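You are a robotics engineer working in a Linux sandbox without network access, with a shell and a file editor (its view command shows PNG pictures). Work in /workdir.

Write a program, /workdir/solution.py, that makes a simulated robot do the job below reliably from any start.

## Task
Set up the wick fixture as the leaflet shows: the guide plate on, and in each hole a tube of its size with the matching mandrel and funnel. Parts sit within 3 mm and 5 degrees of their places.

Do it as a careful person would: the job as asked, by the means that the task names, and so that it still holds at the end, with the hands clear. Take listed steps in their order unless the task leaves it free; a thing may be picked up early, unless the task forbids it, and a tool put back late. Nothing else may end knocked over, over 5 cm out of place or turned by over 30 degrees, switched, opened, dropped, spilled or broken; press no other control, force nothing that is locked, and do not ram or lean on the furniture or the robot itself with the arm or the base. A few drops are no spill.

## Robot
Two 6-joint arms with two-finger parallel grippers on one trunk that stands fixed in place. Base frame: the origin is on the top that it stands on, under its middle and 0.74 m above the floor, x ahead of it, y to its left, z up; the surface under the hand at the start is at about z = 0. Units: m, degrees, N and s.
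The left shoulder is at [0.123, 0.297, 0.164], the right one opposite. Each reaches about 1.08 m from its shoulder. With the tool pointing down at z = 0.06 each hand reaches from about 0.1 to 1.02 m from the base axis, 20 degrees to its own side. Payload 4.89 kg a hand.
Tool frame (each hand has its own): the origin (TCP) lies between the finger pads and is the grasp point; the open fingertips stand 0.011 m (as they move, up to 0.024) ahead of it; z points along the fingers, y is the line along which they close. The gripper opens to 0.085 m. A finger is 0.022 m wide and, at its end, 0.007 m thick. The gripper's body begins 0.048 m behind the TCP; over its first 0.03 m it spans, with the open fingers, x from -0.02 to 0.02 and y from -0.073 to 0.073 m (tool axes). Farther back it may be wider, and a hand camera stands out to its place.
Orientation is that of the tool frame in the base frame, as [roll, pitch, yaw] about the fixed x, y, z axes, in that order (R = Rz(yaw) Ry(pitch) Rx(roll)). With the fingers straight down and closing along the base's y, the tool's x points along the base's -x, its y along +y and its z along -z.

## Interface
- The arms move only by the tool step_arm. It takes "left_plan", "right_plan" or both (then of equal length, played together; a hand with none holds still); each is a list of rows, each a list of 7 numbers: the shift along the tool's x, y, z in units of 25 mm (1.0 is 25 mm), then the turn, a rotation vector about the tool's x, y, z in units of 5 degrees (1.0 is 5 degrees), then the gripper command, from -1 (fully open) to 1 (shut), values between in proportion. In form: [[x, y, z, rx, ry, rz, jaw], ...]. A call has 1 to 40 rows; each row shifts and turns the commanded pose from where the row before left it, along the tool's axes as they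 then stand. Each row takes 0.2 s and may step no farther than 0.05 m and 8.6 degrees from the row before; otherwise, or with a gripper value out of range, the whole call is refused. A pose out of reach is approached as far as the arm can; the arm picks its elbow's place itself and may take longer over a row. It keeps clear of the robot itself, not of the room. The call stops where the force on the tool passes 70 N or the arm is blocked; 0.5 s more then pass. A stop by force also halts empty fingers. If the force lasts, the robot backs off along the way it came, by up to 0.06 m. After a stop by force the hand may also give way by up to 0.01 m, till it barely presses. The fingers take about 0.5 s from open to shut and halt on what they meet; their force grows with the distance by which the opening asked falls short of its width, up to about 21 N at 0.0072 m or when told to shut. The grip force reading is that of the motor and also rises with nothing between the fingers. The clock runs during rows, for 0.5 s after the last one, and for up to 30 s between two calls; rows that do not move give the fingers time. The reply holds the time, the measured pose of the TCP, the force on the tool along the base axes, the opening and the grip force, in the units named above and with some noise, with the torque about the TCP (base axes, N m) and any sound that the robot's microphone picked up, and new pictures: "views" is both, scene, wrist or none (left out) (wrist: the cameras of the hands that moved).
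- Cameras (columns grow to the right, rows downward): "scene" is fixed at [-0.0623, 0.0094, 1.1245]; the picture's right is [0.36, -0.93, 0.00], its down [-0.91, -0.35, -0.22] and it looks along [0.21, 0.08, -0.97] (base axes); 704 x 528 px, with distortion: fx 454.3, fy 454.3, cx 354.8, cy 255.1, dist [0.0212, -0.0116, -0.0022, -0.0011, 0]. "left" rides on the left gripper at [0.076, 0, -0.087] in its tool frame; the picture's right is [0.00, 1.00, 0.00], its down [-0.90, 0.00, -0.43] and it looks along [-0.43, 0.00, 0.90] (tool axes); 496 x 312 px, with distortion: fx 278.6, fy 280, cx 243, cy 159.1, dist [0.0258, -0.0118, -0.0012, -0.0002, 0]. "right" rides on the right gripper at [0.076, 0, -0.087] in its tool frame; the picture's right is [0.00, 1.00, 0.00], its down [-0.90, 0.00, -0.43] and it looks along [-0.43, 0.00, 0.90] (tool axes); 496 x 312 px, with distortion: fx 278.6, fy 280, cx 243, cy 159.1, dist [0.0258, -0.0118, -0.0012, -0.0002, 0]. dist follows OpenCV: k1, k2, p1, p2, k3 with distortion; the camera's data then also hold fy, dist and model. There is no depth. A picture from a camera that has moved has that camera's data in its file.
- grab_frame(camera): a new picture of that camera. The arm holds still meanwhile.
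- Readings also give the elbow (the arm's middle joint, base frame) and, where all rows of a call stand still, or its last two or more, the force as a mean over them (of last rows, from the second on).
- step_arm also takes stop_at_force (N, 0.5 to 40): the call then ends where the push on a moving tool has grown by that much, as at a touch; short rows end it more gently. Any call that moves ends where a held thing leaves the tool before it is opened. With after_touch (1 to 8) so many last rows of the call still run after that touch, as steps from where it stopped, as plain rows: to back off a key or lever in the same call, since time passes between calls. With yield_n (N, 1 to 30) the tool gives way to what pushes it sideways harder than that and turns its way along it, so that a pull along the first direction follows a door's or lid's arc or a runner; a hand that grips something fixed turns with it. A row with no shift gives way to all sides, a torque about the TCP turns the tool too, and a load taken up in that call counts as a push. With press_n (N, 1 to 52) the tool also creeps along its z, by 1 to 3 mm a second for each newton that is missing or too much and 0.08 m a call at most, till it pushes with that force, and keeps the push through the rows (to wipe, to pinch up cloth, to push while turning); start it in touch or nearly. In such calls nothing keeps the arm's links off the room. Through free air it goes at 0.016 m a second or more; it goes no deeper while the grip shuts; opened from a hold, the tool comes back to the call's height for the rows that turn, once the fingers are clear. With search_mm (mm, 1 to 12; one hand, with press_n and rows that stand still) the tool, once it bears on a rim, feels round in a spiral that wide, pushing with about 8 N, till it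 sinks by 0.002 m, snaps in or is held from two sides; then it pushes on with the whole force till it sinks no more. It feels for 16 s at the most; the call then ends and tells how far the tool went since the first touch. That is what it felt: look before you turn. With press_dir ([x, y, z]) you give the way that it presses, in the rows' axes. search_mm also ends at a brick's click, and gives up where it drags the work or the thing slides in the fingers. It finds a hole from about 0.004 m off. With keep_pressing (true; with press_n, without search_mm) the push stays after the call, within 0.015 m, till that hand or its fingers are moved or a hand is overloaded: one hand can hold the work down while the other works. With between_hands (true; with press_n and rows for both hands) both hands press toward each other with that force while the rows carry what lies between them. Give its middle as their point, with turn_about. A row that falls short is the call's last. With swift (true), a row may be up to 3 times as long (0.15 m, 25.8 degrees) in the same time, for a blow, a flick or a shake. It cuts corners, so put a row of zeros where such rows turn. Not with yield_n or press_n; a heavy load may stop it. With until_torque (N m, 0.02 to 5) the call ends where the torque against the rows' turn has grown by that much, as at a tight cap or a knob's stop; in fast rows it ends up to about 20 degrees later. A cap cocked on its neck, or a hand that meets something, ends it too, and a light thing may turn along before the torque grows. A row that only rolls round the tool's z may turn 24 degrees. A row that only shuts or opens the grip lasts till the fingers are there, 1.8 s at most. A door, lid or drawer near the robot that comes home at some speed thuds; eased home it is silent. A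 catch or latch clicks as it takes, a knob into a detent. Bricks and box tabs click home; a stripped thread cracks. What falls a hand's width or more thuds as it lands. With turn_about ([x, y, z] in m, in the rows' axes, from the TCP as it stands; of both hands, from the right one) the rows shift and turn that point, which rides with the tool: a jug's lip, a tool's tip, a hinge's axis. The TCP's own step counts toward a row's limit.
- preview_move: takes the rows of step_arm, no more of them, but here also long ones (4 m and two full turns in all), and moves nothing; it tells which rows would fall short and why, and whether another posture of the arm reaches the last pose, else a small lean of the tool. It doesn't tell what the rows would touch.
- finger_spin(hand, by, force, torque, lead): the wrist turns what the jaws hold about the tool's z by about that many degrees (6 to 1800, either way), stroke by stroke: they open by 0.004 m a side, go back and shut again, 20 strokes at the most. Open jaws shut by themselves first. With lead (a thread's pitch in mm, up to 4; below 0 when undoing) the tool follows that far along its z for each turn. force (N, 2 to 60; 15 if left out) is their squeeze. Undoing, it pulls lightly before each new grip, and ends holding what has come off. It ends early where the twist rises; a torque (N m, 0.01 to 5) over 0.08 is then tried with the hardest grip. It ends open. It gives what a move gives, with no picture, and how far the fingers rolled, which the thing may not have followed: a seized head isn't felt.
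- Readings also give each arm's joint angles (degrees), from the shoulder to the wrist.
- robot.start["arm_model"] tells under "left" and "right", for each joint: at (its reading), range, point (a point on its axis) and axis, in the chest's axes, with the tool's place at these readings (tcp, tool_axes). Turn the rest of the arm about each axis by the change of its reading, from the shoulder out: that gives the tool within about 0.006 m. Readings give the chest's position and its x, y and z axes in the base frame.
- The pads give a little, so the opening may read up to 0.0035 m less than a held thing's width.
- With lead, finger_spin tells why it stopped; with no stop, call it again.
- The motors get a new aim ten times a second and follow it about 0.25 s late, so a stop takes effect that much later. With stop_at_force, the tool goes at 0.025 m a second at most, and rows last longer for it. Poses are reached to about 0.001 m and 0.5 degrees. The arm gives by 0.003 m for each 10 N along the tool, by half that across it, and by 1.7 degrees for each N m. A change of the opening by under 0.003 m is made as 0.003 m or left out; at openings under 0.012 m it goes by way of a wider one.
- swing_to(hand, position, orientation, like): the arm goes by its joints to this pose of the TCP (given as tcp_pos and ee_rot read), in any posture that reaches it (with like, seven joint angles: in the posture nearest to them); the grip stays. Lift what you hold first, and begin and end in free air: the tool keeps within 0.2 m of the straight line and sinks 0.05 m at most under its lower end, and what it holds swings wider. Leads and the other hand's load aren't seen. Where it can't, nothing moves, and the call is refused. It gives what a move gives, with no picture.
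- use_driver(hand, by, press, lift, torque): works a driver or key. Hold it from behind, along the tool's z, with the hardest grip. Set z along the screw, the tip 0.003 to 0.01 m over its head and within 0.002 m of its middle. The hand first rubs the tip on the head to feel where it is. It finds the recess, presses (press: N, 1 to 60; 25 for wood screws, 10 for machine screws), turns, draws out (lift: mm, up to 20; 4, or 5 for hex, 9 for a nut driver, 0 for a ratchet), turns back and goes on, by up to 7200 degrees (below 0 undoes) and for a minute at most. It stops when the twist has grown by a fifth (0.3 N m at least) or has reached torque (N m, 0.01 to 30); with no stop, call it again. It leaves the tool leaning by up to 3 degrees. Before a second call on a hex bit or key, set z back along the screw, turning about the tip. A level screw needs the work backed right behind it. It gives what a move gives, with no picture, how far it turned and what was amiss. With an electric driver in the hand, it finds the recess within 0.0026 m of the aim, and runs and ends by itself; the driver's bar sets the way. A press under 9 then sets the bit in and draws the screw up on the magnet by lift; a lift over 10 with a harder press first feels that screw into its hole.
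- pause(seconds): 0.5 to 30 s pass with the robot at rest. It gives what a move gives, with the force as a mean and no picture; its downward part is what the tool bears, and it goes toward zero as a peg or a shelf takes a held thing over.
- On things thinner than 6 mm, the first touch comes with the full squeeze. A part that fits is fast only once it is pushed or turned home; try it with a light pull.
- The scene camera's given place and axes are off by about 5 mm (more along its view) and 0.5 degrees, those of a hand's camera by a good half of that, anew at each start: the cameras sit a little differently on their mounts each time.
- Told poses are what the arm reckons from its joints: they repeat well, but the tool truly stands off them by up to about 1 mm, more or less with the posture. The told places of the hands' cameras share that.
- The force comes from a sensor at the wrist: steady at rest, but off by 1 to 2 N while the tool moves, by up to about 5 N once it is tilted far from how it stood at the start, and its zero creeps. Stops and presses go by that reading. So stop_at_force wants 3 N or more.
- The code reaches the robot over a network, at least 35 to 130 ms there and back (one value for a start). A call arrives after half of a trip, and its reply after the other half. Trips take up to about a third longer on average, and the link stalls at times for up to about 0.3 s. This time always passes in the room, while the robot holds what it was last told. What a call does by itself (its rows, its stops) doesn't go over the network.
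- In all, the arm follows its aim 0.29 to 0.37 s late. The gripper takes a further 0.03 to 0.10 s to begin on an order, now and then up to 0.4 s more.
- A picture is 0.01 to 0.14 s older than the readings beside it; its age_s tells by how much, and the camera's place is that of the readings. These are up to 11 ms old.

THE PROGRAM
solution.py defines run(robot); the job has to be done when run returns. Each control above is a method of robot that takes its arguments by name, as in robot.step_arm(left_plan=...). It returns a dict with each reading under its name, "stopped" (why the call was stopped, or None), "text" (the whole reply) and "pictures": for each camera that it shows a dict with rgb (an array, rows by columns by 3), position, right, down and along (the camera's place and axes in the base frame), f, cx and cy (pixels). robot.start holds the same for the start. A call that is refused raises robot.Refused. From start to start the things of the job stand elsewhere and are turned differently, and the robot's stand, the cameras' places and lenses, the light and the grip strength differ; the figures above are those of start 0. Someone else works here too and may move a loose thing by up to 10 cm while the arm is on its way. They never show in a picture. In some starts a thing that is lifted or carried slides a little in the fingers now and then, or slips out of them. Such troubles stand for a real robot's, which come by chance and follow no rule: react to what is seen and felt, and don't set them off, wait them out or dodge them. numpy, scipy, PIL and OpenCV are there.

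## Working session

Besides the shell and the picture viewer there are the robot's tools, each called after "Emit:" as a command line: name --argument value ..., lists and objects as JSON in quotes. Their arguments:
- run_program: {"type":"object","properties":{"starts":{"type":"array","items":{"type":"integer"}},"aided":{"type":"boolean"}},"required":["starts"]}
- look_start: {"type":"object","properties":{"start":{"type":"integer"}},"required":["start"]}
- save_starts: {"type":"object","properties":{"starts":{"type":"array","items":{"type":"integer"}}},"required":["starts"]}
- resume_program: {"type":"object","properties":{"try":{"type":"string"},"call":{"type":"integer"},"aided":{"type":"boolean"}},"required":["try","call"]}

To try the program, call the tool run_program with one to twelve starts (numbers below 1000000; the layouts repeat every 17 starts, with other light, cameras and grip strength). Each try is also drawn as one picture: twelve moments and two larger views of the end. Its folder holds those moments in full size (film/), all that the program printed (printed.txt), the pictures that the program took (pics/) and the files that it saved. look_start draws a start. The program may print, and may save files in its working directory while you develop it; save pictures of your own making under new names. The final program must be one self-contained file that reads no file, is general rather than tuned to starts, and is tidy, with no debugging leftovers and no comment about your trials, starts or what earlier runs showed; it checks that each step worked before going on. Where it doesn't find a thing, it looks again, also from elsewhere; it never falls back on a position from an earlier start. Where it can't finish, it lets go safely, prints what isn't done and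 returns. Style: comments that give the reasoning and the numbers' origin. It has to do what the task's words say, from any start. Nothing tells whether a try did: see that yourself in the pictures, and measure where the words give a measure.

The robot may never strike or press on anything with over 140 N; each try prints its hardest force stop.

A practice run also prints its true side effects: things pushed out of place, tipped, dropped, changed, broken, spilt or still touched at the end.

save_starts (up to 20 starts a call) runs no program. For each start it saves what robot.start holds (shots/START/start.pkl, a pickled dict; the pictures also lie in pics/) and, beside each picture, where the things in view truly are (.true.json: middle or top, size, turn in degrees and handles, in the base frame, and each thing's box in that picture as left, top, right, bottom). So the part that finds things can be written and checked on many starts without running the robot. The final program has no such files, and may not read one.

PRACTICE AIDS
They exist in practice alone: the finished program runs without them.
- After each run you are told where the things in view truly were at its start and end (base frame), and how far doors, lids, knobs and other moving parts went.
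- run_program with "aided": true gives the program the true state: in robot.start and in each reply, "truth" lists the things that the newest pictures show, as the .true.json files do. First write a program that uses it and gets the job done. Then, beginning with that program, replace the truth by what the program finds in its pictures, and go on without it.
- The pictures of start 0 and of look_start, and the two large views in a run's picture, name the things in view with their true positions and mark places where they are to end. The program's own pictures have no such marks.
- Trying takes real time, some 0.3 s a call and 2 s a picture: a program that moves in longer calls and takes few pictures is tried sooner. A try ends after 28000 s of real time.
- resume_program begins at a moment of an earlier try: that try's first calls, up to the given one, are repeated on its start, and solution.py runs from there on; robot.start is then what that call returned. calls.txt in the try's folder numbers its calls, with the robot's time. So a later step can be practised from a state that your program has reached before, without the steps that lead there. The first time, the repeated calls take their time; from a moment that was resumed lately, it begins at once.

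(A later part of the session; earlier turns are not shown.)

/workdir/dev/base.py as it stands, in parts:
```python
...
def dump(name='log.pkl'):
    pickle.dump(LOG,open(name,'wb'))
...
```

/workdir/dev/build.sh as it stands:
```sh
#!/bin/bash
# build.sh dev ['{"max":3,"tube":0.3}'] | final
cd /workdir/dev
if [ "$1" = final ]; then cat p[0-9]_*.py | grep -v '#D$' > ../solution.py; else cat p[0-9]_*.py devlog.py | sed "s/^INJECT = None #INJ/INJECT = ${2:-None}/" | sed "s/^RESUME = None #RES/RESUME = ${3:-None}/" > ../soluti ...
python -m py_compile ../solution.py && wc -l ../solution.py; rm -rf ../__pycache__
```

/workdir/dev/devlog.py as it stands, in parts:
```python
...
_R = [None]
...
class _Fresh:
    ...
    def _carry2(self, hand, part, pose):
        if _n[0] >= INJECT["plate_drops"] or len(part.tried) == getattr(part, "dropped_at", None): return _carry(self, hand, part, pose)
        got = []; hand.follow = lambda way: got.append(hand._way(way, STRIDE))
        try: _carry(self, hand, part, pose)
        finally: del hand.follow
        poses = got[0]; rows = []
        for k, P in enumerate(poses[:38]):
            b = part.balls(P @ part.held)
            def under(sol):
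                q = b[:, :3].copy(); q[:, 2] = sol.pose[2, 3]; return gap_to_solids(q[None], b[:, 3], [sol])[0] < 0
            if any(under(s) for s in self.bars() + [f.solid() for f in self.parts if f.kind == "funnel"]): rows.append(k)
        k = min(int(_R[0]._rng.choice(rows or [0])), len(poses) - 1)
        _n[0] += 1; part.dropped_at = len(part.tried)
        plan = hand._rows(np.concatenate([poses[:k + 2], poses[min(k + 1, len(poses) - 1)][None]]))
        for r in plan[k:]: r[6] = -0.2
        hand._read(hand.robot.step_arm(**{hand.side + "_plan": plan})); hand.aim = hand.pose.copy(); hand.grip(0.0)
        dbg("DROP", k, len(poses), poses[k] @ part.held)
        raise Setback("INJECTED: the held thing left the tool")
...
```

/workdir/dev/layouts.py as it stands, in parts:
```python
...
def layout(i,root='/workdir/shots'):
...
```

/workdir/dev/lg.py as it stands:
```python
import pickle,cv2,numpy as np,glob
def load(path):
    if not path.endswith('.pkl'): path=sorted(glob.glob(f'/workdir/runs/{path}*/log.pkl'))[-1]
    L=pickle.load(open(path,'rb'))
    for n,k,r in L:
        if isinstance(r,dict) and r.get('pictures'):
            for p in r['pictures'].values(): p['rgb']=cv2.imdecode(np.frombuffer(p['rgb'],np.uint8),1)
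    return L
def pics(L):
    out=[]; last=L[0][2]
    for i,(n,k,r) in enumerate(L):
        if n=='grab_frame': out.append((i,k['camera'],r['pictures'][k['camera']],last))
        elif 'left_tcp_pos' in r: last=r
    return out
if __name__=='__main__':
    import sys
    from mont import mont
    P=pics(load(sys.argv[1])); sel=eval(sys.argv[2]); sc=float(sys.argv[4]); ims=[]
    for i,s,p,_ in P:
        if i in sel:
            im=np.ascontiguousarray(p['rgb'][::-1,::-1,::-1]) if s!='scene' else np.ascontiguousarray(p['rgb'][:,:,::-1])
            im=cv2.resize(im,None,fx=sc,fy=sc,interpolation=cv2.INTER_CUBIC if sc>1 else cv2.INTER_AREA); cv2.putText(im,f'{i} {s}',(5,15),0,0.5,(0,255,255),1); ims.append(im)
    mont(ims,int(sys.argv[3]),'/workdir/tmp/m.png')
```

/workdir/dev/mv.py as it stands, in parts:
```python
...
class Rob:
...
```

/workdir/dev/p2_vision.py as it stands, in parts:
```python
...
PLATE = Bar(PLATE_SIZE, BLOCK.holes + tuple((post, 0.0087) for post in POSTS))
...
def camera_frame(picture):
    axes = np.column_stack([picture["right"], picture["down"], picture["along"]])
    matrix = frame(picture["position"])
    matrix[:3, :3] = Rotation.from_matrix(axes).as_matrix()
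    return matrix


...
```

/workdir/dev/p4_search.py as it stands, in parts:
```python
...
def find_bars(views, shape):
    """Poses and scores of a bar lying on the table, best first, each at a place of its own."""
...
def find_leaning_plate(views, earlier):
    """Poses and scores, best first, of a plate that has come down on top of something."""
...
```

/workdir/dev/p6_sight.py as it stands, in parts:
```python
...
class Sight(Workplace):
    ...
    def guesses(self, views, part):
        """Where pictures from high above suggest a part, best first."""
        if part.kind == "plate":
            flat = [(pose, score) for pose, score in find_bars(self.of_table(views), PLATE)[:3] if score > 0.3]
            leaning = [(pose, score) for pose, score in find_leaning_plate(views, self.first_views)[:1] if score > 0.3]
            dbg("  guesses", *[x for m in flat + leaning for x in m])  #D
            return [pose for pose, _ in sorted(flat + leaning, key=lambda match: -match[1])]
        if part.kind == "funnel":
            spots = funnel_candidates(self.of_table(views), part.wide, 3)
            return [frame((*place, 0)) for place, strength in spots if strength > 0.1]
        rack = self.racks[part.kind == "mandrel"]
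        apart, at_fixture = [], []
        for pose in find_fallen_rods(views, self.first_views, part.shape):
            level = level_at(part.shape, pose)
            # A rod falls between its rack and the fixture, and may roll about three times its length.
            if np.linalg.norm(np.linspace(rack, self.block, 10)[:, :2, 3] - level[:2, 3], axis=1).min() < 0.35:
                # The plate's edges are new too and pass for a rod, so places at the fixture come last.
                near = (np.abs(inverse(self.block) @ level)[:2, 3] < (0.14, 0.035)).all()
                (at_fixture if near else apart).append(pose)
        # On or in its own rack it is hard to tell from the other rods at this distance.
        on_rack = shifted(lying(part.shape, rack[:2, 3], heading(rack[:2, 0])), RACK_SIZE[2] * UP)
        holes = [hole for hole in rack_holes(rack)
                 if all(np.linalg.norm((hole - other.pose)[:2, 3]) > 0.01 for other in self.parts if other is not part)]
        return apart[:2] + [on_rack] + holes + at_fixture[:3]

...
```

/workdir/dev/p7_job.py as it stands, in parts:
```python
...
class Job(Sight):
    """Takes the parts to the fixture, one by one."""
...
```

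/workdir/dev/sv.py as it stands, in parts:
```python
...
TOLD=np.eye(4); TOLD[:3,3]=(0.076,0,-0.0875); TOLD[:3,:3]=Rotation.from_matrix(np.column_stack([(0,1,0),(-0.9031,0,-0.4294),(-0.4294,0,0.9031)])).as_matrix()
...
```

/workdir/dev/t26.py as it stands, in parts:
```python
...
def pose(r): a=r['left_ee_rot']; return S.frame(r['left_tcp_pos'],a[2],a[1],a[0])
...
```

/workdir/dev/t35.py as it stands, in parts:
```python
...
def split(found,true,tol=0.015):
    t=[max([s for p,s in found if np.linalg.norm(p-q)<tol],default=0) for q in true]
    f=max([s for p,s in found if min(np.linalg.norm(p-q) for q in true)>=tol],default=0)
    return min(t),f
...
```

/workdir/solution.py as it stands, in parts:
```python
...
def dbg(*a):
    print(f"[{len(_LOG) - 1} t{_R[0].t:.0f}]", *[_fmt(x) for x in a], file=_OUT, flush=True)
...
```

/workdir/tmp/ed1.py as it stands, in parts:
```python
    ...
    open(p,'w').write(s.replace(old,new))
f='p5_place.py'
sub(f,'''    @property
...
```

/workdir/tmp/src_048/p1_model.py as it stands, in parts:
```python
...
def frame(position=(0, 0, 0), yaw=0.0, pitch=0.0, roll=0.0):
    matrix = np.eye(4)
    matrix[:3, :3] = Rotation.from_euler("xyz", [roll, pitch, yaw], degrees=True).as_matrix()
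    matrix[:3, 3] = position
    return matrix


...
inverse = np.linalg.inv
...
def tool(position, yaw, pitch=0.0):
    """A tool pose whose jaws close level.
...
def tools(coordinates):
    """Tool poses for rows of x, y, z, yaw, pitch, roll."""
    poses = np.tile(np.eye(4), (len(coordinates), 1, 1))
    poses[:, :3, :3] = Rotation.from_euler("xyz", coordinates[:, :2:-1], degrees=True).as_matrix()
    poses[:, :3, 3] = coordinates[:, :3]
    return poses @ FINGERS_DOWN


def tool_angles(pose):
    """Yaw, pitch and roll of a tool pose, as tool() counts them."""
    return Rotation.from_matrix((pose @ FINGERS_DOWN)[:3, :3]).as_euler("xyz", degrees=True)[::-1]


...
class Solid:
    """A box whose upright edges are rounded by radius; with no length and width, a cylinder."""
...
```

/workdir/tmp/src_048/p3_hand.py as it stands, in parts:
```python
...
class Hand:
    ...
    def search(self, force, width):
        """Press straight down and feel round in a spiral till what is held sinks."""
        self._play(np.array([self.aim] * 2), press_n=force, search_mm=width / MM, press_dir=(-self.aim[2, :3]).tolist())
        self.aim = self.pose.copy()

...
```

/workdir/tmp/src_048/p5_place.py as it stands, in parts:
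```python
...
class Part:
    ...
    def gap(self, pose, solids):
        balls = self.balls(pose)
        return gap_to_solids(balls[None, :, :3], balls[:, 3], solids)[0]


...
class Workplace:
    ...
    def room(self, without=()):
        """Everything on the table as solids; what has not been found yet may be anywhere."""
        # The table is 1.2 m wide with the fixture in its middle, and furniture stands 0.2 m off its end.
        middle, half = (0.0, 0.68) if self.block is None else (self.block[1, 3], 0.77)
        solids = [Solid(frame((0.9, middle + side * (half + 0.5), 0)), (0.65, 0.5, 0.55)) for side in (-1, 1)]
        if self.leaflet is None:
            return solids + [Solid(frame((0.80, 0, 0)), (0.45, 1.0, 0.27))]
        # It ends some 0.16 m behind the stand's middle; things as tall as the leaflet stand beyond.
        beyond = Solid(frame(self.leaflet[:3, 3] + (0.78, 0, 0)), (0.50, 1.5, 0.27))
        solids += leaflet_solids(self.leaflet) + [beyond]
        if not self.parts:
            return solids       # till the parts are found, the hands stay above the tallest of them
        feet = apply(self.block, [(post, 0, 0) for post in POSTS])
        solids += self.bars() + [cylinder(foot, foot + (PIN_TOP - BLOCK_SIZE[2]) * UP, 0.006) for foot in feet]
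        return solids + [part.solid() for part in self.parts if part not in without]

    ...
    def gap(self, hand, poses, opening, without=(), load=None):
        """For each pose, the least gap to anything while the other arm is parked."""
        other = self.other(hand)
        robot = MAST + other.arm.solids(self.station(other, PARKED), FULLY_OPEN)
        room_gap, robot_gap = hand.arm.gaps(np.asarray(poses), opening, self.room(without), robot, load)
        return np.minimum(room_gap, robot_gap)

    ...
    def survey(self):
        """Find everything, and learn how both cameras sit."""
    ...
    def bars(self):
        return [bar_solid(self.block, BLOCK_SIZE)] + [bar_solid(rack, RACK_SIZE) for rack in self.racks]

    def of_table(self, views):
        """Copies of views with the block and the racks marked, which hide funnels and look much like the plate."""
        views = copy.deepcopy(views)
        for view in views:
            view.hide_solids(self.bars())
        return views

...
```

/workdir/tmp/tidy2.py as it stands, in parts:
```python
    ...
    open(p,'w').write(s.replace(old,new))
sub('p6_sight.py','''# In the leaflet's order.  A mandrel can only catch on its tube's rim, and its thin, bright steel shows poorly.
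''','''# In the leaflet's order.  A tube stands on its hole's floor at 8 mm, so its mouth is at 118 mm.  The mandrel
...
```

Emit:
run_program --starts '[10,14,5,17,6,13]' --aided true

```text
start 10: the program ran to its end; ended at 118 s after 98 calls; force stops 0; side effects: none; picture: runs/050_start10/film.png
truly, at the start (base frame, m): guide plate middle [0.333, 0.568, 0.005], turned -177.0 degrees; wide copper tube middle [0.4, 0.423, 0.06], turned -90.0 degrees; thick mandrel middle [0.4, -0.092, 0.068], turned -90.0 degrees; wide funnel middle [0.085, -0.038, 0.016], turned -29.0 degrees; narrow copper tube middle [0.4, 0.467, 0.06], turned -90.0 degrees; thin mandrel middle [0.4, -0.184, 0.068], turned -90.0 degrees; narrow funnel middle [0.418, 0.037, 0.016], turned 112.0 degrees; narrow copper tube middle [0.4, 0.332, 0.06], turned -90.0 degrees; thin mandrel middle [0.401, -0.228, 0.068], turned -90.0 degrees; narrow funnel middle [0.556, -0.138, 0.016], turned 37.0 degrees; wide copper tube middle [0.4, 0.378, 0.06], turned -90.0 degrees; thick mandrel middle [0.4, -0.137, 0.068], turned -90.0 degrees; wide funnel middle [0.221, 0.187, 0.016], turned 86.0 degrees; wick leaflet middle [0.579, 0.107, 0.133], turned -90.0 degrees
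truly, at the end (base frame, m): guide plate middle [0.34, 0.12, 0.067], turned -90.0 degrees; wide copper tube middle [0.4, 0.423, 0.06], turned -90.0 degrees; thick mandrel middle [0.4, -0.092, 0.068], turned -90.0 degrees; wide funnel middle [0.085, -0.038, 0.016], turned -29.0 degrees; narrow copper tube middle [0.4, 0.467, 0.06], turned -90.0 degrees; thin mandrel middle [0.4, -0.184, 0.068], turned -90.0 degrees; narrow funnel middle [0.418, 0.037, 0.016], turned 112.0 degrees; narrow copper tube middle [0.4, 0.332, 0.06], turned -90.0 degrees; thin mandrel middle [0.401, -0.228, 0.068], turned -90.0 degrees; narrow funnel middle [0.556, -0.138, 0.016], turned 37.0 degrees; wide copper tube middle [0.4, 0.378, 0.06], turned -90.0 degrees; thick mandrel middle [0.4, -0.137, 0.068], turned -90.0 degrees; wide funnel middle [0.221, 0.187, 0.016], turned 86.0 degrees
plate: INJECTED: the held thing left the tool
Not in place: tube, tube, tube, tube, mandrel, mandrel, mandrel, mandrel, wide funnel, wide funnel, narrow funnel, narrow funnel
calls 99 pics 26 sim 117.6 cpu 13

start 14: the program ran to its end; ended at 227 s after 168 calls; force stops 0; side effects: none; picture: runs/050_start14/film.png
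truly, at the start (base frame, m): guide plate middle [0.198, 0.422, 0.005], turned -122.0 degrees; wide copper tube middle [0.35, 0.372, 0.06], turned -90.0 degrees; thick mandrel middle [0.35, -0.143, 0.068], turned -90.0 degrees; wide funnel middle [0.272, -0.162, 0.016], turned 19.0 degrees; narrow copper tube middle [0.35, 0.417, 0.06], turned -90.0 degrees; thin mandrel middle [0.35, -0.234, 0.068], turned -90.0 degrees; narrow funnel middle [0.128, -0.263, 0.016], turned 169.0 degrees; narrow copper tube middle [0.35, 0.282, 0.06], turned -90.0 degrees; thin mandrel middle [0.351, -0.278, 0.068], turned -90.0 degrees; narrow funnel middle [0.19, -0.231, 0.016], turned -153.0 degrees; wide copper tube middle [0.35, 0.327, 0.06], turned -90.0 degrees; thick mandrel middle [0.35, -0.188, 0.068], turned -90.0 degrees; wide funnel middle [0.137, 0.087, 0.016], turned 119.0 degrees; wick leaflet middle [0.54, 0.017, 0.133], turned -90.0 degrees; starter kit leaflet middle [0.851, -0.45, 0.133], turned 90.0 degrees
truly, at the end (base frame, m): guide plate middle [0.29, 0.069, 0.067], turned -90.0 degrees; wide copper tube middle [0.35, 0.372, 0.06], turned -90.0 degrees; thick mandrel middle [0.35, -0.143, 0.068], turned -90.0 degrees; wide funnel middle [0.272, -0.162, 0.016], turned 19.0 degrees; narrow copper tube middle [0.35, 0.417, 0.06], turned -90.0 degrees; thin mandrel middle [0.35, -0.234, 0.068], turned -90.0 degrees; narrow funnel middle [0.128, -0.263, 0.016], turned 169.0 degrees; narrow copper tube middle [0.35, 0.282, 0.06], turned -90.0 degrees; thin mandrel middle [0.351, -0.278, 0.068], turned -90.0 degrees; narrow funnel middle [0.19, -0.231, 0.016], turned -153.0 degrees; wide copper tube middle [0.35, 0.327, 0.06], turned -90.0 degrees; thick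 mandrel middle [0.35, -0.188, 0.068], turned -90.0 degrees; wide funnel middle [0.137, 0.087, 0.016], turned 119.0 degrees
plate: INJECTED: the held thing left the tool
plate: INJECTED: the held thing left the tool
Not in place: tube, tube, tube, tube, mandrel, mandrel, mandrel, mandrel, wide funnel, wide funnel, narrow funnel, narrow funnel
calls 169 pics 46 sim 227.3 cpu 38

start 5: the program ran to its end; ended at 562 s after 372 calls; force stops 0; side effects: none; picture: runs/050_start5/film.png
truly, at the start (base frame, m): guide plate middle [0.49, 0.275, 0.005], turned 67.0 degrees; wide copper tube middle [0.4, 0.222, 0.06], turned -90.0 degrees; thick mandrel middle [0.4, -0.293, 0.068], turned -90.0 degrees; wide funnel middle [0.515, -0.442, 0.016], turned 10.0 degrees; narrow copper tube middle [0.4, 0.267, 0.06], turned -90.0 degrees; thin mandrel middle [0.4, -0.384, 0.068], turned -90.0 degrees; narrow copper tube middle [0.4, 0.132, 0.06], turned -90.0 degrees; thin mandrel middle [0.401, -0.429, 0.068], turned -90.0 degrees; narrow funnel middle [0.303, -0.309, 0.016], turned 162.0 degrees; wide copper tube middle [0.4, 0.177, 0.06], turned -90.0 degrees; thick mandrel middle [0.4, -0.338, 0.068], turned -90.0 degrees; wide funnel middle [0.41, 0.014, 0.016], turned 40.0 degrees; wick leaflet middle [0.576, -0.099, 0.133], turned -86.0 degrees
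truly, at the end (base frame, m): guide plate middle [0.34, -0.081, 0.067], turned -90.0 degrees; wide copper tube middle [0.4, 0.222, 0.06], turned -90.0 degrees; thick mandrel middle [0.4, -0.293, 0.068], turned -90.0 degrees; wide funnel middle [0.515, -0.442, 0.016], turned 10.0 degrees; narrow copper tube middle [0.4, 0.267, 0.06], turned -90.0 degrees; thin mandrel middle [0.4, -0.384, 0.068], turned -90.0 degrees; narrow funnel middle [0.16, -0.295, 0.016], turned -72.0 degrees; narrow copper tube middle [0.402, 0.133, 0.06], turned -105.0 degrees; thin mandrel middle [0.401, -0.429, 0.068], turned -90.0 degrees; narrow funnel middle [0.303, -0.309, 0.016], turned 162.0 degrees; wide copper tube middle [0.401, 0.179, 0.06], turned -114.0 degrees; thick mandrel middle [0.4, -0.338, 0.068], turned -90.0 degrees; wide funnel middle [0.423, 0.039, 0.016], turned 47.0 degrees
plate: INJECTED: the held thing left the tool
plate: INJECTED: the held thing left the tool
plate: INJECTED: the held thing left the tool
plate: INJECTED: the held thing left the tool
Not in place: tube, tube, tube, tube, mandrel, mandrel, mandrel, mandrel, wide funnel, wide funnel, narrow funnel, narrow funnel
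calls 373 pics 97 sim 562.1 cpu 90

start 17: the program ran to its end; ended at 13 s after 3 calls; force stops 0; side effects: none; picture: runs/050_start17/film.png
truly, at the start (base frame, m): guide plate middle [0.229, 0.441, 0.005], turned 104.0 degrees; wide copper tube middle [0.4, 0.472, 0.06], turned -90.0 degrees; thick mandrel middle [0.4, -0.043, 0.068], turned -90.0 degrees; wide funnel middle [0.26, 0.162, 0.016], turned 50.0 degrees; narrow copper tube middle [0.4, 0.517, 0.06], turned -90.0 degrees; thin mandrel middle [0.4, -0.134, 0.068], turned -90.0 degrees; narrow funnel middle [0.247, 0.22, 0.016], turned 139.0 degrees; narrow copper tube middle [0.4, 0.382, 0.06], turned -90.0 degrees; thin mandrel middle [0.401, -0.179, 0.068], turned -90.0 degrees; narrow funnel middle [0.091, -0.213, 0.016], turned 26.0 degrees; wide copper tube middle [0.4, 0.427, 0.06], turned -90.0 degrees; thick mandrel middle [0.4, -0.088, 0.068], turned -90.0 degrees; wide funnel middle [0.326, -0.076, 0.016], turned 112.0 degrees; wick leaflet middle [0.567, 0.169, 0.133], turned -83.0 degrees
truly, at the end (base frame, m): guide plate middle [0.229, 0.441, 0.005], turned 104.0 degrees; wide copper tube middle [0.4, 0.472, 0.06], turned -90.0 degrees; thick mandrel middle [0.4, -0.043, 0.068], turned -90.0 degrees; wide funnel middle [0.26, 0.162, 0.016], turned 50.0 degrees; narrow copper tube middle [0.4, 0.517, 0.06], turned -90.0 degrees; thin mandrel middle [0.4, -0.134, 0.068], turned -90.0 degrees; narrow funnel middle [0.247, 0.22, 0.016], turned 139.0 degrees; narrow copper tube middle [0.4, 0.382, 0.06], turned -90.0 degrees; thin mandrel middle [0.401, -0.179, 0.068], turned -90.0 degrees; narrow funnel middle [0.091, -0.213, 0.016], turned 26.0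 degrees; wide copper tube middle [0.4, 0.427, 0.06], turned -90.0 degrees; thick mandrel middle [0.4, -0.088, 0.068], turned -90.0 degrees; wide funnel middle [0.326, -0.076, 0.016], turned 112.0 degrees
Stopped: the left arm finds no clear way
Not in place: all parts
calls 4 pics 0 sim 13.4 cpu 9

start 6: the program ran to its end; ended at 158 s after 123 calls; force stops 0; side effects: none; picture: runs/050_start6/film.png
truly, at the start (base frame, m): guide plate middle [0.188, 0.098, 0.005], turned -97.0 degrees; wide copper tube middle [0.35, 0.272, 0.06], turned -90.0 degrees; thick mandrel middle [0.35, -0.243, 0.068], turned -90.0 degrees; wide funnel middle [0.127, -0.104, 0.016], turned -38.0 degrees; narrow copper tube middle [0.35, 0.317, 0.06], turned -90.0 degrees; thin mandrel middle [0.35, -0.334, 0.068], turned -90.0 degrees; narrow funnel middle [0.196, -0.096, 0.016], turned -33.0 degrees; narrow copper tube middle [0.35, 0.182, 0.06], turned -90.0 degrees; thin mandrel middle [0.351, -0.378, 0.068], turned -90.0 degrees; wide copper tube middle [0.35, 0.227, 0.06], turned -90.0 degrees; thick mandrel middle [0.35, -0.288, 0.068], turned -90.0 degrees; wide funnel middle [0.106, 0.009, 0.016], turned -107.0 degrees; wick leaflet middle [0.503, -0.071, 0.133], turned -96.0 degrees; starter kit leaflet middle [0.851, -0.55, 0.133], turned 90.0 degrees
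truly, at the end (base frame, m): guide plate middle [0.29, -0.03, 0.067], turned -90.0 degrees; wide copper tube middle [0.35, 0.272, 0.06], turned -90.0 degrees; thick mandrel middle [0.35, -0.243, 0.068], turned -90.0 degrees; wide funnel middle [0.127, -0.104, 0.016], turned -38.0 degrees; narrow copper tube middle [0.35, 0.317, 0.06], turned -90.0 degrees; thin mandrel middle [0.35, -0.334, 0.068], turned -90.0 degrees; narrow funnel middle [0.196, -0.096, 0.016], turned -33.0 degrees; narrow copper tube middle [0.35, 0.182, 0.06], turned -90.0 degrees; thin mandrel middle [0.351, -0.378, 0.068], turned -90.0 degrees; wide copper tube middle [0.35, 0.227, 0.06], turned -90.0 degrees; thick mandrel middle [0.35, -0.288, 0.068], turned -90.0 degrees; wide funnel middle [0.106, 0.009, 0.016], turned -107.0 degrees
plate: INJECTED: the held thing left the tool
plate: INJECTED: the held thing left the tool
Not in place: tube, tube, tube, tube, mandrel, mandrel, mandrel, mandrel, wide funnel, wide funnel, narrow funnel, narrow funnel
calls 124 pics 32 sim 158.0 cpu 15

start 13: the program ran to its end; ended at 555 s after 378 calls; force stops 0; side effects: none; picture: runs/050_start13/film.png
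truly, at the start (base frame, m): guide plate middle [0.193, 0.368, 0.005], turned -72.0 degrees; wide copper tube middle [0.4, 0.372, 0.06], turned -90.0 degrees; thick mandrel middle [0.4, -0.143, 0.068], turned -90.0 degrees; wide funnel middle [0.291, -0.171, 0.016], turned 137.0 degrees; narrow copper tube middle [0.4, 0.417, 0.06], turned -90.0 degrees; thin mandrel middle [0.4, -0.234, 0.068], turned -90.0 degrees; narrow funnel middle [0.304, -0.282, 0.016], turned 140.0 degrees; narrow copper tube middle [0.4, 0.282, 0.06], turned -90.0 degrees; thin mandrel middle [0.401, -0.279, 0.068], turned -90.0 degrees; narrow funnel middle [0.228, -0.098, 0.016], turned 175.0 degrees; wide copper tube middle [0.4, 0.327, 0.06], turned -90.0 degrees; thick mandrel middle [0.4, -0.188, 0.068], turned -90.0 degrees; wide funnel middle [0.267, 0.056, 0.016], turned 45.0 degrees; wick leaflet middle [0.57, 0.052, 0.133], turned -84.0 degrees
truly, at the end (base frame, m): guide plate middle [0.341, 0.07, 0.067], turned 90.0 degrees; wide copper tube middle [0.4, 0.372, 0.06], turned -90.0 degrees; thick mandrel middle [0.4, -0.143, 0.068], turned -90.0 degrees; wide funnel middle [0.291, -0.171, 0.016], turned 137.0 degrees; narrow copper tube middle [0.4, 0.417, 0.06], turned -90.0 degrees; thin mandrel middle [0.4, -0.234, 0.068], turned -90.0 degrees; narrow funnel middle [0.304, -0.282, 0.016], turned 140.0 degrees; narrow copper tube middle [0.4, 0.282, 0.06], turned -90.0 degrees; thin mandrel middle [0.401, -0.279, 0.068], turned -90.0 degrees; narrow funnel middle [0.228, -0.098, 0.016], turned 175.0 degrees; wide copper tube middle [0.4, 0.327, 0.06], turned -90.0 degrees; thick mandrel middle [0.4, -0.188, 0.068], turned -90.0 degrees; wide funnel middle [0.267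, 0.056, 0.016], turned 45.0 degrees
plate: INJECTED: the held thing left the tool
plate: INJECTED: the held thing left the tool
plate: INJECTED: the held thing left the tool
plate: INJECTED: the held thing left the tool
Not in place: tube, tube, tube, tube, mandrel, mandrel, mandrel, mandrel, wide funnel, wide funnel, narrow funnel, narrow funnel
calls 379 pics 105 sim 555.3 cpu 110
```

```bash
cd /workdir; cat runs/050_start17/debug.txt runs/050_start17/calls.txt; ls -d runs/*_start17; python - <<'EOF'
import sys; sys.path.insert(0,'dev')
import lg
L=lg.load('050_start17')
for n,k,r in L:
    print(n,{a:r[a] for a in r if a.endswith(('tcp_pos','ee_rot','joint angles','elbow'))}, r.get('text','')[:300] if n=='preview_move' else '')
EOF
for s in 10 14 5 6 13; do echo == $s; grep -E "DROP|examined|guesses|SETBACK|gripped|check" runs/050_start$s/debug.txt | grep -v INJECTED | cut -c1-175; done
```

```text
[1 t2]    no way left 0 True
[1 t2]    no way left 0.25 True
[1 t2]    no way left 0.5 True
[1 t2]    no way left 1 True
[1 t2]    no way left 0 True
[1 t2]    no way left 0.25 True
[1 t2]    no way left 0.5 True
[1 t2]    no way left 1 True
1 1.5 s step_arm
2 10.3 s preview_move
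3 13.4 s step_arm
runs/009_start17
runs/050_start17
start {'left_tcp_pos': [0.3371, 0.7729, 0.3644], 'left_ee_rot': [180.0, 0.0, 180.0], 'left_joint angles': [-69.3, -8.6, 0.0, 95.3, 86.8, 90.0, -69.2], 'left_elbow': [0.0441, 0.358, 0.5842], 'right_tcp_pos': [0.4743, -0.007, 0.2909], 'right_ee_rot': [180.0, 0.0, 180.0], 'right_joint angles': [31.7, 10.9, 0.0, 86.2, 97.1, 90.0, 31.6], 'right_elbow': [0.125, -0.3721, 0.581]} 
step_arm {'left_tcp_pos': [0.3371, 0.7729, 0.3643], 'left_ee_rot': [180.0, 0.0, 180.0], 'left_joint angles': [-69.2, -8.6, 0.0, 95.3, 86.8, 90.0, -69.2], 'left_elbow': [0.0441, 0.358, 0.5842], 'right_tcp_pos': [0.4744, -0.007, 0.3597], 'right_ee_rot': [180.0, 0.0, 180.0], 'right_joint angles': [31.7, 10.5, 0.0, 76.5, 87.1, 90.0, 31.6], 'right_elbow': [0.1219, -0.373, 0.5821]} 
preview_move {} every row is in reach
step_arm {'left_tcp_pos': [0.3372, 0.7729, 0.3643], 'left_ee_rot': [180.0, 0.0, 180.0], 'left_joint angles': [-69.2, -8.6, 0.0, 95.3, 86.8, 90.0, -69.2], 'left_elbow': [0.0441, 0.358, 0.5842], 'right_tcp_pos': [0.4403, -0.4999, 0.3598], 'right_ee_rot': [179.9, 0.1, 180.0], 'right_joint angles': [-32.1, -17.3, 0.0, 102.6, 85.3, 89.9, -32.1], 'right_elbow': [-0.0429, -0.347, 0.5701]} 
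== 10
[80 t84] gripped 0.036 [-1.2,-0.9,3.5] [-0.2083,0.2884,0.3167]
[85 t93] DROP 19 20 [338.7,121.3,116.1][90.0,-0.0,-0.0]
[96 t114] check plate [-0.3,-1.0,0.6][-0.1,-0.5,0.4] 0.6948 T[guide [-0.4,1.1,0.7] tilt 0 yaw -90.0]
[96 t114] examined plate [339.6,121.0,72.7][89.9,-0.5,0.4] 0.6529 0.6948 3 T[guide [-0.4,1.1,0.7] tilt 0 yaw -90.0]
== 14
[78 t82] gripped 0.036 [1.2,-1.8,0.2] [0.4053,0.6598,0.18]
[83 t92] DROP 21 37 [282.4,211.1,260.2][19.9,0.0,0.0]
[94 t112] check plate [2.4,2.5,15.0][-0.3,-0.2,-0.1] 0.02657 T[guide [16.7,-167.4,73.1] tilt 2 yaw 177.0]
[94 t112] examined plate [287.7,71.6,87.1][89.5,-0.2,-0.1] 0.2405 0.02657 3 T[guide [16.7,-167.4,73.1] tilt 2 yaw 177.0]
[103 t124] examined plate [195.3,417.6,10.1][60.2,0.1,0.0] 0.06084 0.006642 3 T[guide [-75.7,178.6,-3.9] tilt 2 yaw 177.0]
[129 t146]   guesses [270.0,238.9,10.0][177.0,-0.0,0.0] 0.8129 [305.0,65.0,10.0][90.0,-0.0,0.0] 0.4969 [365.0,341.0,10.0][89.0,-0.0,0.0] 0.3647 [269.9,238.6,13.1][176.8,1.6,-1
[140 t184] examined plate [270.2,239.4,10.1][177.6,-0.0,-0.0] 0.01323 0.5479 3 T[guide [-0.8,0.4,-3.9] tilt 2 yaw 177.0]
[150 t194] gripped 0.036 [-0.5,-0.1,0.0] [0.0332,-0.0681,-0.3974]
[155 t203] DROP 17 18 [289.5,69.4,116.2][-89.9,0.0,0.0]
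[166 t224] check plate [-0.0,0.2,1.0][0.3,0.0,0.0] 0.7081 T[guide [-0.0,0.1,1.0] tilt 0 yaw -90.0]
[166 t224] examined plate [290.0,69.1,73.0][90.1,0.0,0.0] 0.02754 0.7081 3 T[guide [-0.0,0.1,1.0] tilt 0 yaw -90.0]
== 5
[78 t90] gripped 0.036 [0.0,-0.7,0.7] [0.1624,0.2413,0.6551]
[83 t98] DROP 9 17 [390.4,37.3,176.1][82.5,0.0,-0.1]
[96 t119] check plate [-2.4,2.5,14.7][-0.1,0.5,-0.0] 0.06529 T[guide [-168.4,-166.0,76.9] tilt 0 yaw 89.0]
[96 t119] examined plate [338.6,-82.9,86.9][90.0,0.5,-0.0] 0.5457 0.06529 3 T[guide [-168.4,-166.0,76.9] tilt 0 yaw 89.0]
[108 t142] examined plate [490.8,275.0,10.1][67.6,-0.0,0.0] 0.002671 -0.00393 3 T[guide [-16.2,192.0,0.1] tilt 0 yaw 89.0]
[135 t166]   guesses [509.0,82.9,10.0][90.0,-0.0,0.0] 0.4995 [355.9,-86.9,10.0][90.0,-0.0,0.0] 0.47 [501.8,85.2,35.4][86.1,12.6,-9.7] 0.4837
[146 t201] examined plate [507.3,82.3,10.1][88.9,-0.0,-0.0] 0.02822 0.5061 3 T[guide [0.3,-0.7,0.1] tilt 0 yaw 89.0]
[156 t218] gripped 0.036 [-0.1,-0.4,-0.1] [-0.3405,0.2521,0.2706]
[171 t244] examined plate [508.0,122.8,10.2][89.0,-0.1,-0.0] 0.05594 0.6249 3 T[guide [1.0,-1.2,0.2] tilt 0 yaw 89.0]
[181 t255] gripped 0.036 [-1.1,-1.0,-1.0] [0.196,0.1326,-0.1579]
[186 t266] DROP 25 33 [318.8,61.0,182.6][-134.2,-0.0,-0.1]
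[199 t287] check plate [1.7,-1.7,8.9][-0.1,0.3,-0.2] 0.06223 T[guide [40.8,-174.9,48.1] tilt 168 yaw -145.0]
[199 t287] examined plate [342.8,-78.8,81.1][90.0,0.3,-0.2] 0.4129 0.06223 3 T[guide [40.8,-174.9,48.1] tilt 168 yaw -145.0]
[211 t308] examined plate [507.3,123.2,10.2][88.9,-0.1,-0.0] 0.06479 -0.009349 3 T[guide [205.3,27.2,-22.8] tilt 168 yaw -145.0]
[237 t332]   guesses [301.0,95.0,10.0][35.0,-0.0,0.0] 0.6969 [358.0,-79.0,10.0][89.0,-0.0,0.0] 0.5132 [301.1,95.2,34.1][35.4,-10.3,-6.8] 0.7943
[248 t371] examined plate [301.3,95.3,34.0][35.4,-10.3,-8.0] 13.01 0.7774 3 T[guide [0.4,-0.7,1.1] tilt 168 yaw -145.0]
[258 t383] gripped 0.036 [-0.1,0.0,0.2] [-0.1952,0.582,0.2466]
[263 t392] DROP 8 10 [340.4,-81.1,116.1][90.0,0.0,-0.0]
[275 t412] check plate [-0.0,2.5,15.2][-0.2,0.1,-0.0] 0.07282 T[guide [-74.4,0.5,60.3] tilt 8 yaw -91.0]
[275 t412] examined plate [338.6,-80.5,87.3][90.0,0.1,-0.0] 0.07061 0.07282 3 T[guide [-74.4,0.5,60.3] tilt 8 yaw -91.0]
[287 t435] examined plate [304.6,92.8,29.6][36.3,-7.5,-17.4] 18.85 -0.01117 3 T[guide [-107.0,173.0,2.8] tilt 8 yaw -91.0]
[313 t459]   guesses [416.9,-81.1,10.0][88.0,-0.0,0.0] 0.7826 [358.0,-85.0,10.0][89.0,-0.0,0.0] 0.5066 [414.0,172.9,10.0][91.0,-0.0,0.0] 0.3305 [413.7,-82.8,28.6][89.4,-8.9,-7
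[322 t492] examined plate [414.3,-82.4,27.5][89.4,-8.1,-1.1] 8.207 0.8835 3 T[guide [1.4,-0.7,0.5] tilt 8 yaw -91.0]
[332 t506] gripped 0.036 [0.2,-1.0,0.5] [0.3558,0.1866,0.1762]
[337 t512] DROP 0 28 [414.1,-82.3,83.6][89.3,-8.0,-1.1]
[348 t527] examined plate [415.6,-81.6,27.7][90.0,-8.1,-0.0] 8.149 0.9031 3 T[guide [0.6,-0.9,0.8] tilt 8 yaw -90.0]
[358 t540] gripped 0.036 [0.4,-0.9,0.5] [0.0523,0.1687,0.0118]
[370 t558] check plate [-0.7,1.0,0.2][-0.0,-0.0,-0.0] 0.8586 T[guide [0.1,-0.2,0.3] tilt 0 yaw -90.0]
== 6
[77 t84] gripped 0.036 [0.3,-0.5,0.6] [0.0129,-0.3979,0.4008]
[82 t89] DROP 25 27 [289.9,-29.9,116.2][-89.8,-0.0,0.0]
[93 t112] examined plate [187.4,96.8,10.1][83.4,0.0,-0.0] 0.01133 0.8643 3 T[guide [-0.6,-0.2,0.1] tilt 0 yaw -97.0]
[103 t124] gripped 0.036 [0.7,0.1,0.5] [-0.0915,0.112,0.3593]
[108 t130] DROP 8 10 [289.9,-29.9,116.2][90.2,0.0,-0.0]
[121 t154] check plate [0.4,0.2,0.3][-0.2,0.0,0.0] 0.6878 T[guide [-0.7,-0.1,0.3] tilt 0 yaw -90.0]
[121 t154] examined plate [289.3,-30.1,72.3][89.8,0.0,0.0] 0.05098 0.6878 3 T[guide [-0.7,-0.1,0.3] tilt 0 yaw -90.0]
== 13
[78 t83] gripped 0.036 [0.0,-1.4,1.3] [-0.4589,0.252,0.0918]
[83 t90] DROP 11 25 [325.6,163.2,154.3][178.3,0.0,0.1]
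[94 t110] check plate [1.3,-2.1,10.9][-0.1,-0.0,0.1] 0.04799 T[guide [9.6,-13.9,42.9] tilt 180 yaw -31.0]
[94 t110] examined plate [341.6,70.1,82.9][89.4,-0.0,0.1] 0.1252 0.04799 3 T[guide [9.6,-13.9,42.9] tilt 180 yaw -31.0]
[103 t125] examined plate [193.4,369.2,10.1][107.4,-0.0,0.0] 0.01684 0.002893 3 T[guide [-138.6,285.2,-29.9] tilt 180 yaw -31.0]
[129 t147]   guesses [335.3,78.1,10.0][148.0,-0.0,0.0] 0.5577 [350.9,-648.1,10.0][179.0,-0.0,0.0] 0.3719 [331.6,82.5,39.1][148.9,0.7,-1.7] 0.8473
[140 t185] examined plate [332.4,83.7,40.9][148.8,0.1,-0.9] 0.9034 0.8691 3 T[guide [0.4,-0.2,0.9] tilt 180 yaw -31.0]
[150 t196] gripped 0.036 [0.2,-0.2,0.1] [-0.5759,-0.6255,0.4083]
[155 t201] DROP 4 20 [333.6,82.0,117.1][163.7,0.1,-0.8]
[166 t221] check plate [2.0,2.1,15.2][-0.1,0.1,-0.0] 0.02901 T[guide [-13.6,-45.2,47.2] tilt 0 yaw -26.0]
[166 t221] examined plate [337.4,70.8,87.2][89.4,0.1,-0.0] 0.07707 0.02901 3 T[guide [-13.6,-45.2,47.2] tilt 0 yaw -26.0]
[175 t239] examined plate [333.6,85.2,42.4][149.9,0.9,4.9] 5.021 0.1001 3 T[guide [-17.6,-31.3,2.4] tilt 0 yaw -26.0]
[201 t262]   guesses [355.0,116.0,10.0][152.0,0.0,0.0] 0.5204 [349.9,-647.9,10.0][180.0,-0.0,0.0] 0.3683 [350.7,115.5,38.9][154.1,1.8,-3.7] 0.8362
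[212 t300] examined plate [351.2,116.2,41.0][154.0,0.4,-0.6] 0.6753 0.8717 3 T[guide [0.2,0.3,1.0] tilt 0 yaw -26.0]
[222 t310] gripped 0.036 [-0.4,0.1,-0.1] [0.0939,-0.2247,0.1579]
[227 t316] DROP 4 19 [349.6,110.1,117.1][169.2,0.3,-0.3]
[238 t335] check plate [0.9,-1.8,10.1][0.0,-0.0,-0.0] 0.03 T[guide [-3.6,-44.3,42.1] tilt 0 yaw -15.0]
[238 t335] examined plate [341.4,69.7,82.1][89.5,-0.0,-0.0] 0.04775 0.03 3 T[guide [-3.6,-44.3,42.1] tilt 0 yaw -15.0]
[247 t354] examined plate [347.9,117.9,39.0][155.4,1.7,39.3] 39.36 0.1137 3 T[guide [1.7,0.9,0.1] tilt 0 yaw -15.0]
[273 t376]   guesses [350.9,-648.1,10.0][179.0,-0.0,0.0] 0.3747 [356.0,65.1,10.0][90.0,-0.0,0.0] 0.3472 [345.5,112.4,39.3][164.8,1.3,0.7] 0.8401
[284 t416] examined plate [346.0,113.6,41.0][164.7,0.2,-0.0] 0.2175 0.8677 3 T[guide [1.0,-0.4,1.0] tilt 0 yaw -15.0]
[294 t426] gripped 0.036 [-0.6,-0.8,0.5] [0.2358,0.028,-0.1239]
[299 t431] DROP 1 18 [345.8,113.8,117.2][164.7,0.3,-0.1]
[310 t451] check plate [1.4,-1.8,10.1][-0.0,-0.1,0.1] 0.03657 T[guide [-5.7,-38.8,42.1] tilt 0 yaw 2.0]
[310 t451] examined plate [341.3,70.2,82.1][89.5,-0.1,0.1] 0.1356 0.03657 3 T[guide [-5.7,-38.8,42.1] tilt 0 yaw 2.0]
[319 t469] examined plate [348.3,115.5,41.2][166.3,-0.6,-13.6] 13.65 0.1771 3 T[guide [1.5,7.6,1.4] tilt 0 yaw 2.0]
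[345 t491]   guesses [352.0,108.0,10.0][1.0,-0.0,0.0] 0.4999 [321.0,-647.0,10.0][-1.0,-0.0,-0.0] 0.3439 [347.0,108.3,41.8][1.8,0.2,-0.2] 0.8017
[356 t529] examined plate [347.7,109.2,41.3][1.8,-0.2,-0.2] 0.2852 0.8748 3 T[guide [0.8,0.2,1.3] tilt 0 yaw 2.0]
[366 t539] gripped 0.036 [-1.7,-1.4,0.5] [0.3486,0.4854,0.1315]
[376 t552] check plate [-0.2,-0.2,0.5][0.1,0.0,-0.0] 0.8326 T[guide [-0.0,-0.6,0.7] tilt 0 yaw 90.0]
```

View /workdir/runs/050_start17/film/00_0s.png

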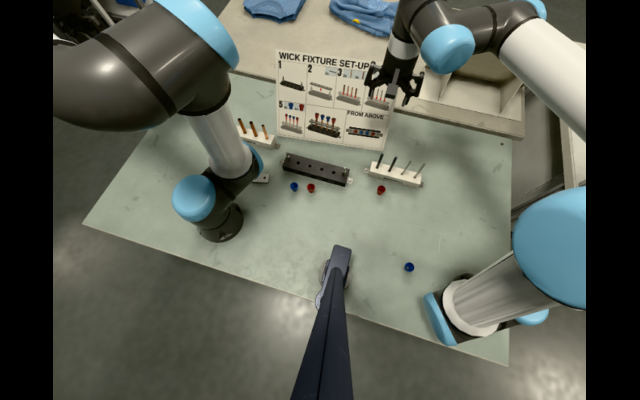

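```bash
cd /workdir/dev && cat > sp.py <<'EOF'
exec(open('/workdir/dev/mv.py').read().split("if __name__")[0])
S={}
for d in glob.glob('/workdir/runs/*_start*')+glob.glob('/workdir/shots/*'):
    n=int(re.search(r'(\d+)$',d).group(1))
    try: P=[camera_frame(json.load(open(f'{d}/pics/000_{s}.png'[:-4]+'.json')))@inverse(TOLD) for s in ('left','right')]
    except Exception as e: continue
    if min(p[2,3] for p in P)>0.2 and (n not in S or int(re.search(r'/(\d+)',d).group(1))<S[n][0]): S[n]=(int(re.search(r'/(\d+)',d).group(1)),P)
A=np.array([[*p[0][:3,3],*p[1][:3,3],*tool_angles(p[0])[:2],*tool_angles(p[1])[:2]] for _,p in S.values()]); N=list(S)
pickle.dump((N,A),open('/workdir/tmp/startposes.pkl','wb'))
np.set_printoptions(precision=3,suppress=True,linewidth=160)
print(len(A)); print(np.percentile(A,[0,2,10,50,90,98,100],axis=0))
for k in np.argsort(-A[:,1])[:8]: print(N[k],N[k]%17,A[k,:6])
print()
for k in np.argsort(A[:,4])[:5]: print(N[k],N[k]%17,A[k,:6])
print(); from layouts import layout
for i in range(17): print(i,layout(i)['Yc'],layout(i)['X0'],[np.round(A[k,[1,4]],2).tolist() for k in range(len(N)) if N[k]%17==i][:7])
EOF
python sp.py
```

```text
124
[[ 0.159 -0.094  0.273  0.365 -0.597  0.273 -0.236 -0.315 -0.177 -0.306]
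 [ 0.248 -0.09   0.275  0.386 -0.574  0.278 -0.2   -0.222 -0.162 -0.252]
 [ 0.388 -0.025  0.279  0.443 -0.53   0.29  -0.089 -0.133 -0.097 -0.17 ]
 [ 0.54   0.092  0.325  0.522 -0.413  0.328 -0.016 -0.062 -0.017 -0.069]
 [ 0.595  0.475  0.368  0.61  -0.056  0.365  0.069  0.033  0.086  0.029]
 [ 0.641  0.776  0.375  0.655  0.017  0.38   0.142  0.099  0.169  0.076]
 [ 0.653  0.787  0.382  0.674  0.042  0.382  0.462  0.297  0.264  0.11 ]]
51 0 [0.172 0.787 0.318 0.387 0.02  0.327]
34 0 [0.17  0.785 0.333 0.387 0.038 0.314]
102 0 [ 0.159  0.779  0.307  0.475 -0.013  0.35 ]
17 0 [ 0.338  0.773  0.365  0.475 -0.007  0.291]
27 10 [ 0.547  0.59   0.291  0.556 -0.064  0.307]
95 10 [ 0.537  0.563  0.332  0.47  -0.06   0.382]
61 10 [0.574 0.535 0.28  0.474 0.006 0.331]
85 0 [ 0.448  0.489  0.321  0.561 -0.032  0.277]

15 15 [ 0.386 -0.035  0.361  0.469 -0.597  0.317]
66 15 [ 0.474 -0.021  0.282  0.417 -0.593  0.292]
49 15 [ 0.387 -0.028  0.344  0.505 -0.575  0.345]
83 15 [ 0.468 -0.077  0.369  0.52  -0.573  0.377]
122 3 [ 0.466 -0.094  0.327  0.461 -0.564  0.364]

0 0.17 0.4 [[0.77, -0.01], [0.49, -0.03], [0.78, -0.01], [0.48, 0.01], [0.47, -0.01], [0.78, 0.04], [0.79, 0.02]]
1 -0.03 0.4 [[0.07, -0.34], [0.09, -0.44], [0.01, -0.45], [0.01, -0.5], [-0.01, -0.49], [-0.02, -0.5], [0.0, -0.53]]
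2 0.02 0.3 [[0.08, -0.45], [0.03, -0.51], [0.07, -0.46], [0.1, -0.5], [0.05, -0.36], [0.12, -0.43], [0.09, -0.44]]
3 -0.08 0.35 [[-0.0, -0.5], [-0.04, -0.48], [-0.09, -0.56], [-0.09, -0.46], [-0.09, -0.54], [-0.06, -0.53], [-0.09, -0.49]]
4 0.07 0.35 [[0.15, -0.3], [0.11, -0.3], [0.28, -0.29], [0.19, -0.23], [0.2, -0.26], [0.25, -0.29], [0.13, -0.3]]
5 -0.08 0.4 [[-0.02, -0.44], [-0.03, -0.52], [-0.03, -0.4], [0.02, -0.45], [0.04, -0.53], [0.03, -0.54], [0.06, -0.48]]
6 -0.03 0.35 [[0.05, -0.49], [0.11, -0.39], [0.07, -0.49], [0.11, -0.42], [0.09, -0.51], [0.08, -0.36], [0.09, -0.47]]
7 0.02 0.4 [[0.07, -0.44], [0.08, -0.47], [0.08, -0.37], [0.09, -0.41], [0.06, -0.42], [0.07, -0.44], [0.07, -0.5]]
8 -0.03 0.4 [[0.32, -0.2], [0.23, -0.18], [0.32, -0.22], [0.31, -0.24], [0.21, -0.18], [0.39, -0.14], [0.31, -0.2]]
9 0.02 0.25 [[0.02, -0.39], [0.0, -0.51], [0.1, -0.39], [0.05, -0.5], [0.09, -0.41], [0.05, -0.41], [0.08, -0.51]]
10 0.12 0.4 [[0.56, -0.06], [0.59, -0.06], [0.49, -0.01], [0.49, -0.05], [0.46, -0.05], [0.47, 0.0], [0.53, 0.01]]
11 0.07 0.35 [[0.47, -0.55], [0.01, -0.52], [0.01, -0.56], [0.05, -0.48], [0.48, -0.39], [0.02, -0.51], [0.07, -0.55]]
12 -0.08 0.35 [[0.04, -0.44], [-0.0, -0.48], [0.01, -0.39], [0.0, -0.39], [0.02, -0.42], [0.01, -0.43], [0.09, -0.42]]
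13 0.07 0.4 [[0.23, -0.31], [0.16, -0.23], [0.17, -0.23], [0.18, -0.23], [0.24, -0.35], [0.16, -0.2], [0.26, -0.28]]
14 0.07 0.35 [[0.27, -0.31], [0.22, -0.23], [0.13, -0.31], [0.23, -0.42], [0.27, -0.39], [0.17, -0.21], [0.13, -0.24]]
15 -0.03 0.35 [[-0.03, -0.57], [0.0, -0.48], [-0.08, -0.57], [-0.02, -0.59], [-0.03, -0.49], [-0.03, -0.6], [-0.02, -0.46]]
16 0.02 0.35 [[0.18, -0.34], [0.15, -0.41], [0.11, -0.34], [0.15, -0.24], [0.21, -0.27], [0.23, -0.34], [0.19, -0.25]]
```

```bash
cd /workdir/dev && cat > so.py <<'EOF'
# the survey's moves from many start poses, on a robot that simply follows its rows
exec(open('/workdir/dev/mv.py').read().split("if __name__")[0])
N,A=pickle.load(open('/workdir/tmp/startposes.pkl','rb'))
def trial(a):
    job=Job(Rob()); got=[0]
    for h,p in zip(job.hands,(a[:3],a[3:6])):
        h.pose=tool(p,0); h.aim=h.pose.copy(); h.can_follow=lambda w:True
        def follow(c,stride=0,h=h): h.pose=tools(np.array([c[-1]]))[0]; h.aim=h.pose.copy()
        h.follow=follow
    def look(*a): got[0]+=1
    job.look=look
    def stop(*a): raise End()
    job.find_fixture=stop
    try: job.survey()
    except End: return got[0]
    except Setback as e: return str(e)
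if __name__=='__main__':
    rng=np.random.default_rng(0); B=list(A[:,:6])
    for a in A[:,:6]:
        for _ in range(int(sys.argv[1])*(8 if a[1]>0.55 else 1)): B.append(a+rng.uniform(-1,1,6)*(0.07,0.07,0.02,0.07,0.07,0.02))
    R=Pool(2).map(trial,B,8); print(len(B),{r:R.count(r) for r in set(R)})
    for b,r in [(b,r) for b,r in zip(B,R) if r!=8][:12]: print(np.round(b,2),r)
EOF
echo before; timeout 280 python so.py 1
python - <<'EOF'
def sub(f,a,b):
    s=open(f).read(); assert s.count(a)==1,(f,a,s.count(a)); open(f,'w').write(s.replace(a,b))
sub('p5_place.py','''        middle, half = (0.0, 0.68) if self.block is None else (self.block[1, 3], 0.77)
        solids = [Solid(frame((0.9, middle + side * (half + 0.5), 0)), (0.65, 0.5, 0.55)) for side in (-1, 1)]
''','''        # Till the fixture is found the furniture may be nearer, though not where a hand already is.
        solids = []
        for hand in self.hands:
            side = hand.arm.inward
            free = max(0.68, side * hand.pose[1, 3] + 0.13) if self.block is None else side * self.block[1, 3] + 0.77
            solids.append(Solid(frame((0.9, side * (free + 0.5), 0)), (0.65, 0.5, 0.55)))
''')
sub('p6_sight.py','''            flat = [(pose, score) for pose, score in find_bars(self.of_table(views), PLATE)[:3] if score > 0.3]
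            leaning = [(pose, score) for pose, score in find_leaning_plate(views, self.first_views)[:1] if score > 0.3]
            dbg("  guesses", *[x for m in flat + leaning for x in m])  #D
            return [pose for pose, _ in sorted(flat + leaning, key=lambda match: -match[1])]
''','''            matches = find_bars(self.of_table(views), PLATE)[:3] + find_leaning_plate(views, self.first_views)[:1]
            dbg("  guesses", *[x for m in matches for x in (*m, part.gap(m[0], self.bars()))])  #D
            # The block has the same length and holes, so a match that lies inside it is none.
            return [pose for pose, score in sorted(matches, key=lambda match: -match[1])
                    if score > 0.3 and part.gap(pose, self.bars()) > -0.006]
''')
EOF
echo after; timeout 280 python so.py 3
```

```text
before
290 {8: 281, 'the left arm finds no clear way': 9}
[ 0.34  0.77  0.36  0.47 -0.01  0.29] the left arm finds no clear way
[ 0.36  0.76  0.35  0.51 -0.    0.28] the left arm finds no clear way
[0.34 0.83 0.38 0.45 0.   0.28] the left arm finds no clear way
[ 0.35  0.75  0.36  0.53 -0.05  0.3 ] the left arm finds no clear way
[0.28 0.82 0.38 0.44 0.05 0.27] the left arm finds no clear way
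[ 0.31  0.72  0.36  0.52 -0.04  0.27] the left arm finds no clear way
[ 0.32  0.73  0.35  0.49 -0.04  0.3 ] the left arm finds no clear way
[0.3  0.83 0.36 0.42 0.01 0.31] the left arm finds no clear way
[0.33 0.84 0.36 0.46 0.01 0.31] the left arm finds no clear way
after
622 {8: 622}
```

```bash
cd /workdir/dev && python - <<'EOF'
def sub(f,a,b):
    s=open(f).read(); assert s.count(a)==1,(f,a,s.count(a)); open(f,'w').write(s.replace(a,b))
sub('devlog.py','''        for k, P in enumerate(poses[:38]):''','''        for k, P in enumerate(poses[:-3][:38]):''')
sub('devlog.py','''        k = min(int(_R[0]._rng.choice''','''            if any(under(s) for s in self.bars()[1:]): rows += [k] * 6
        k = min(int(_R[0]._rng.choice''')
EOF
./build.sh dev '{"plate_drops":4}'
```

```text
2267 ../solution.py
```

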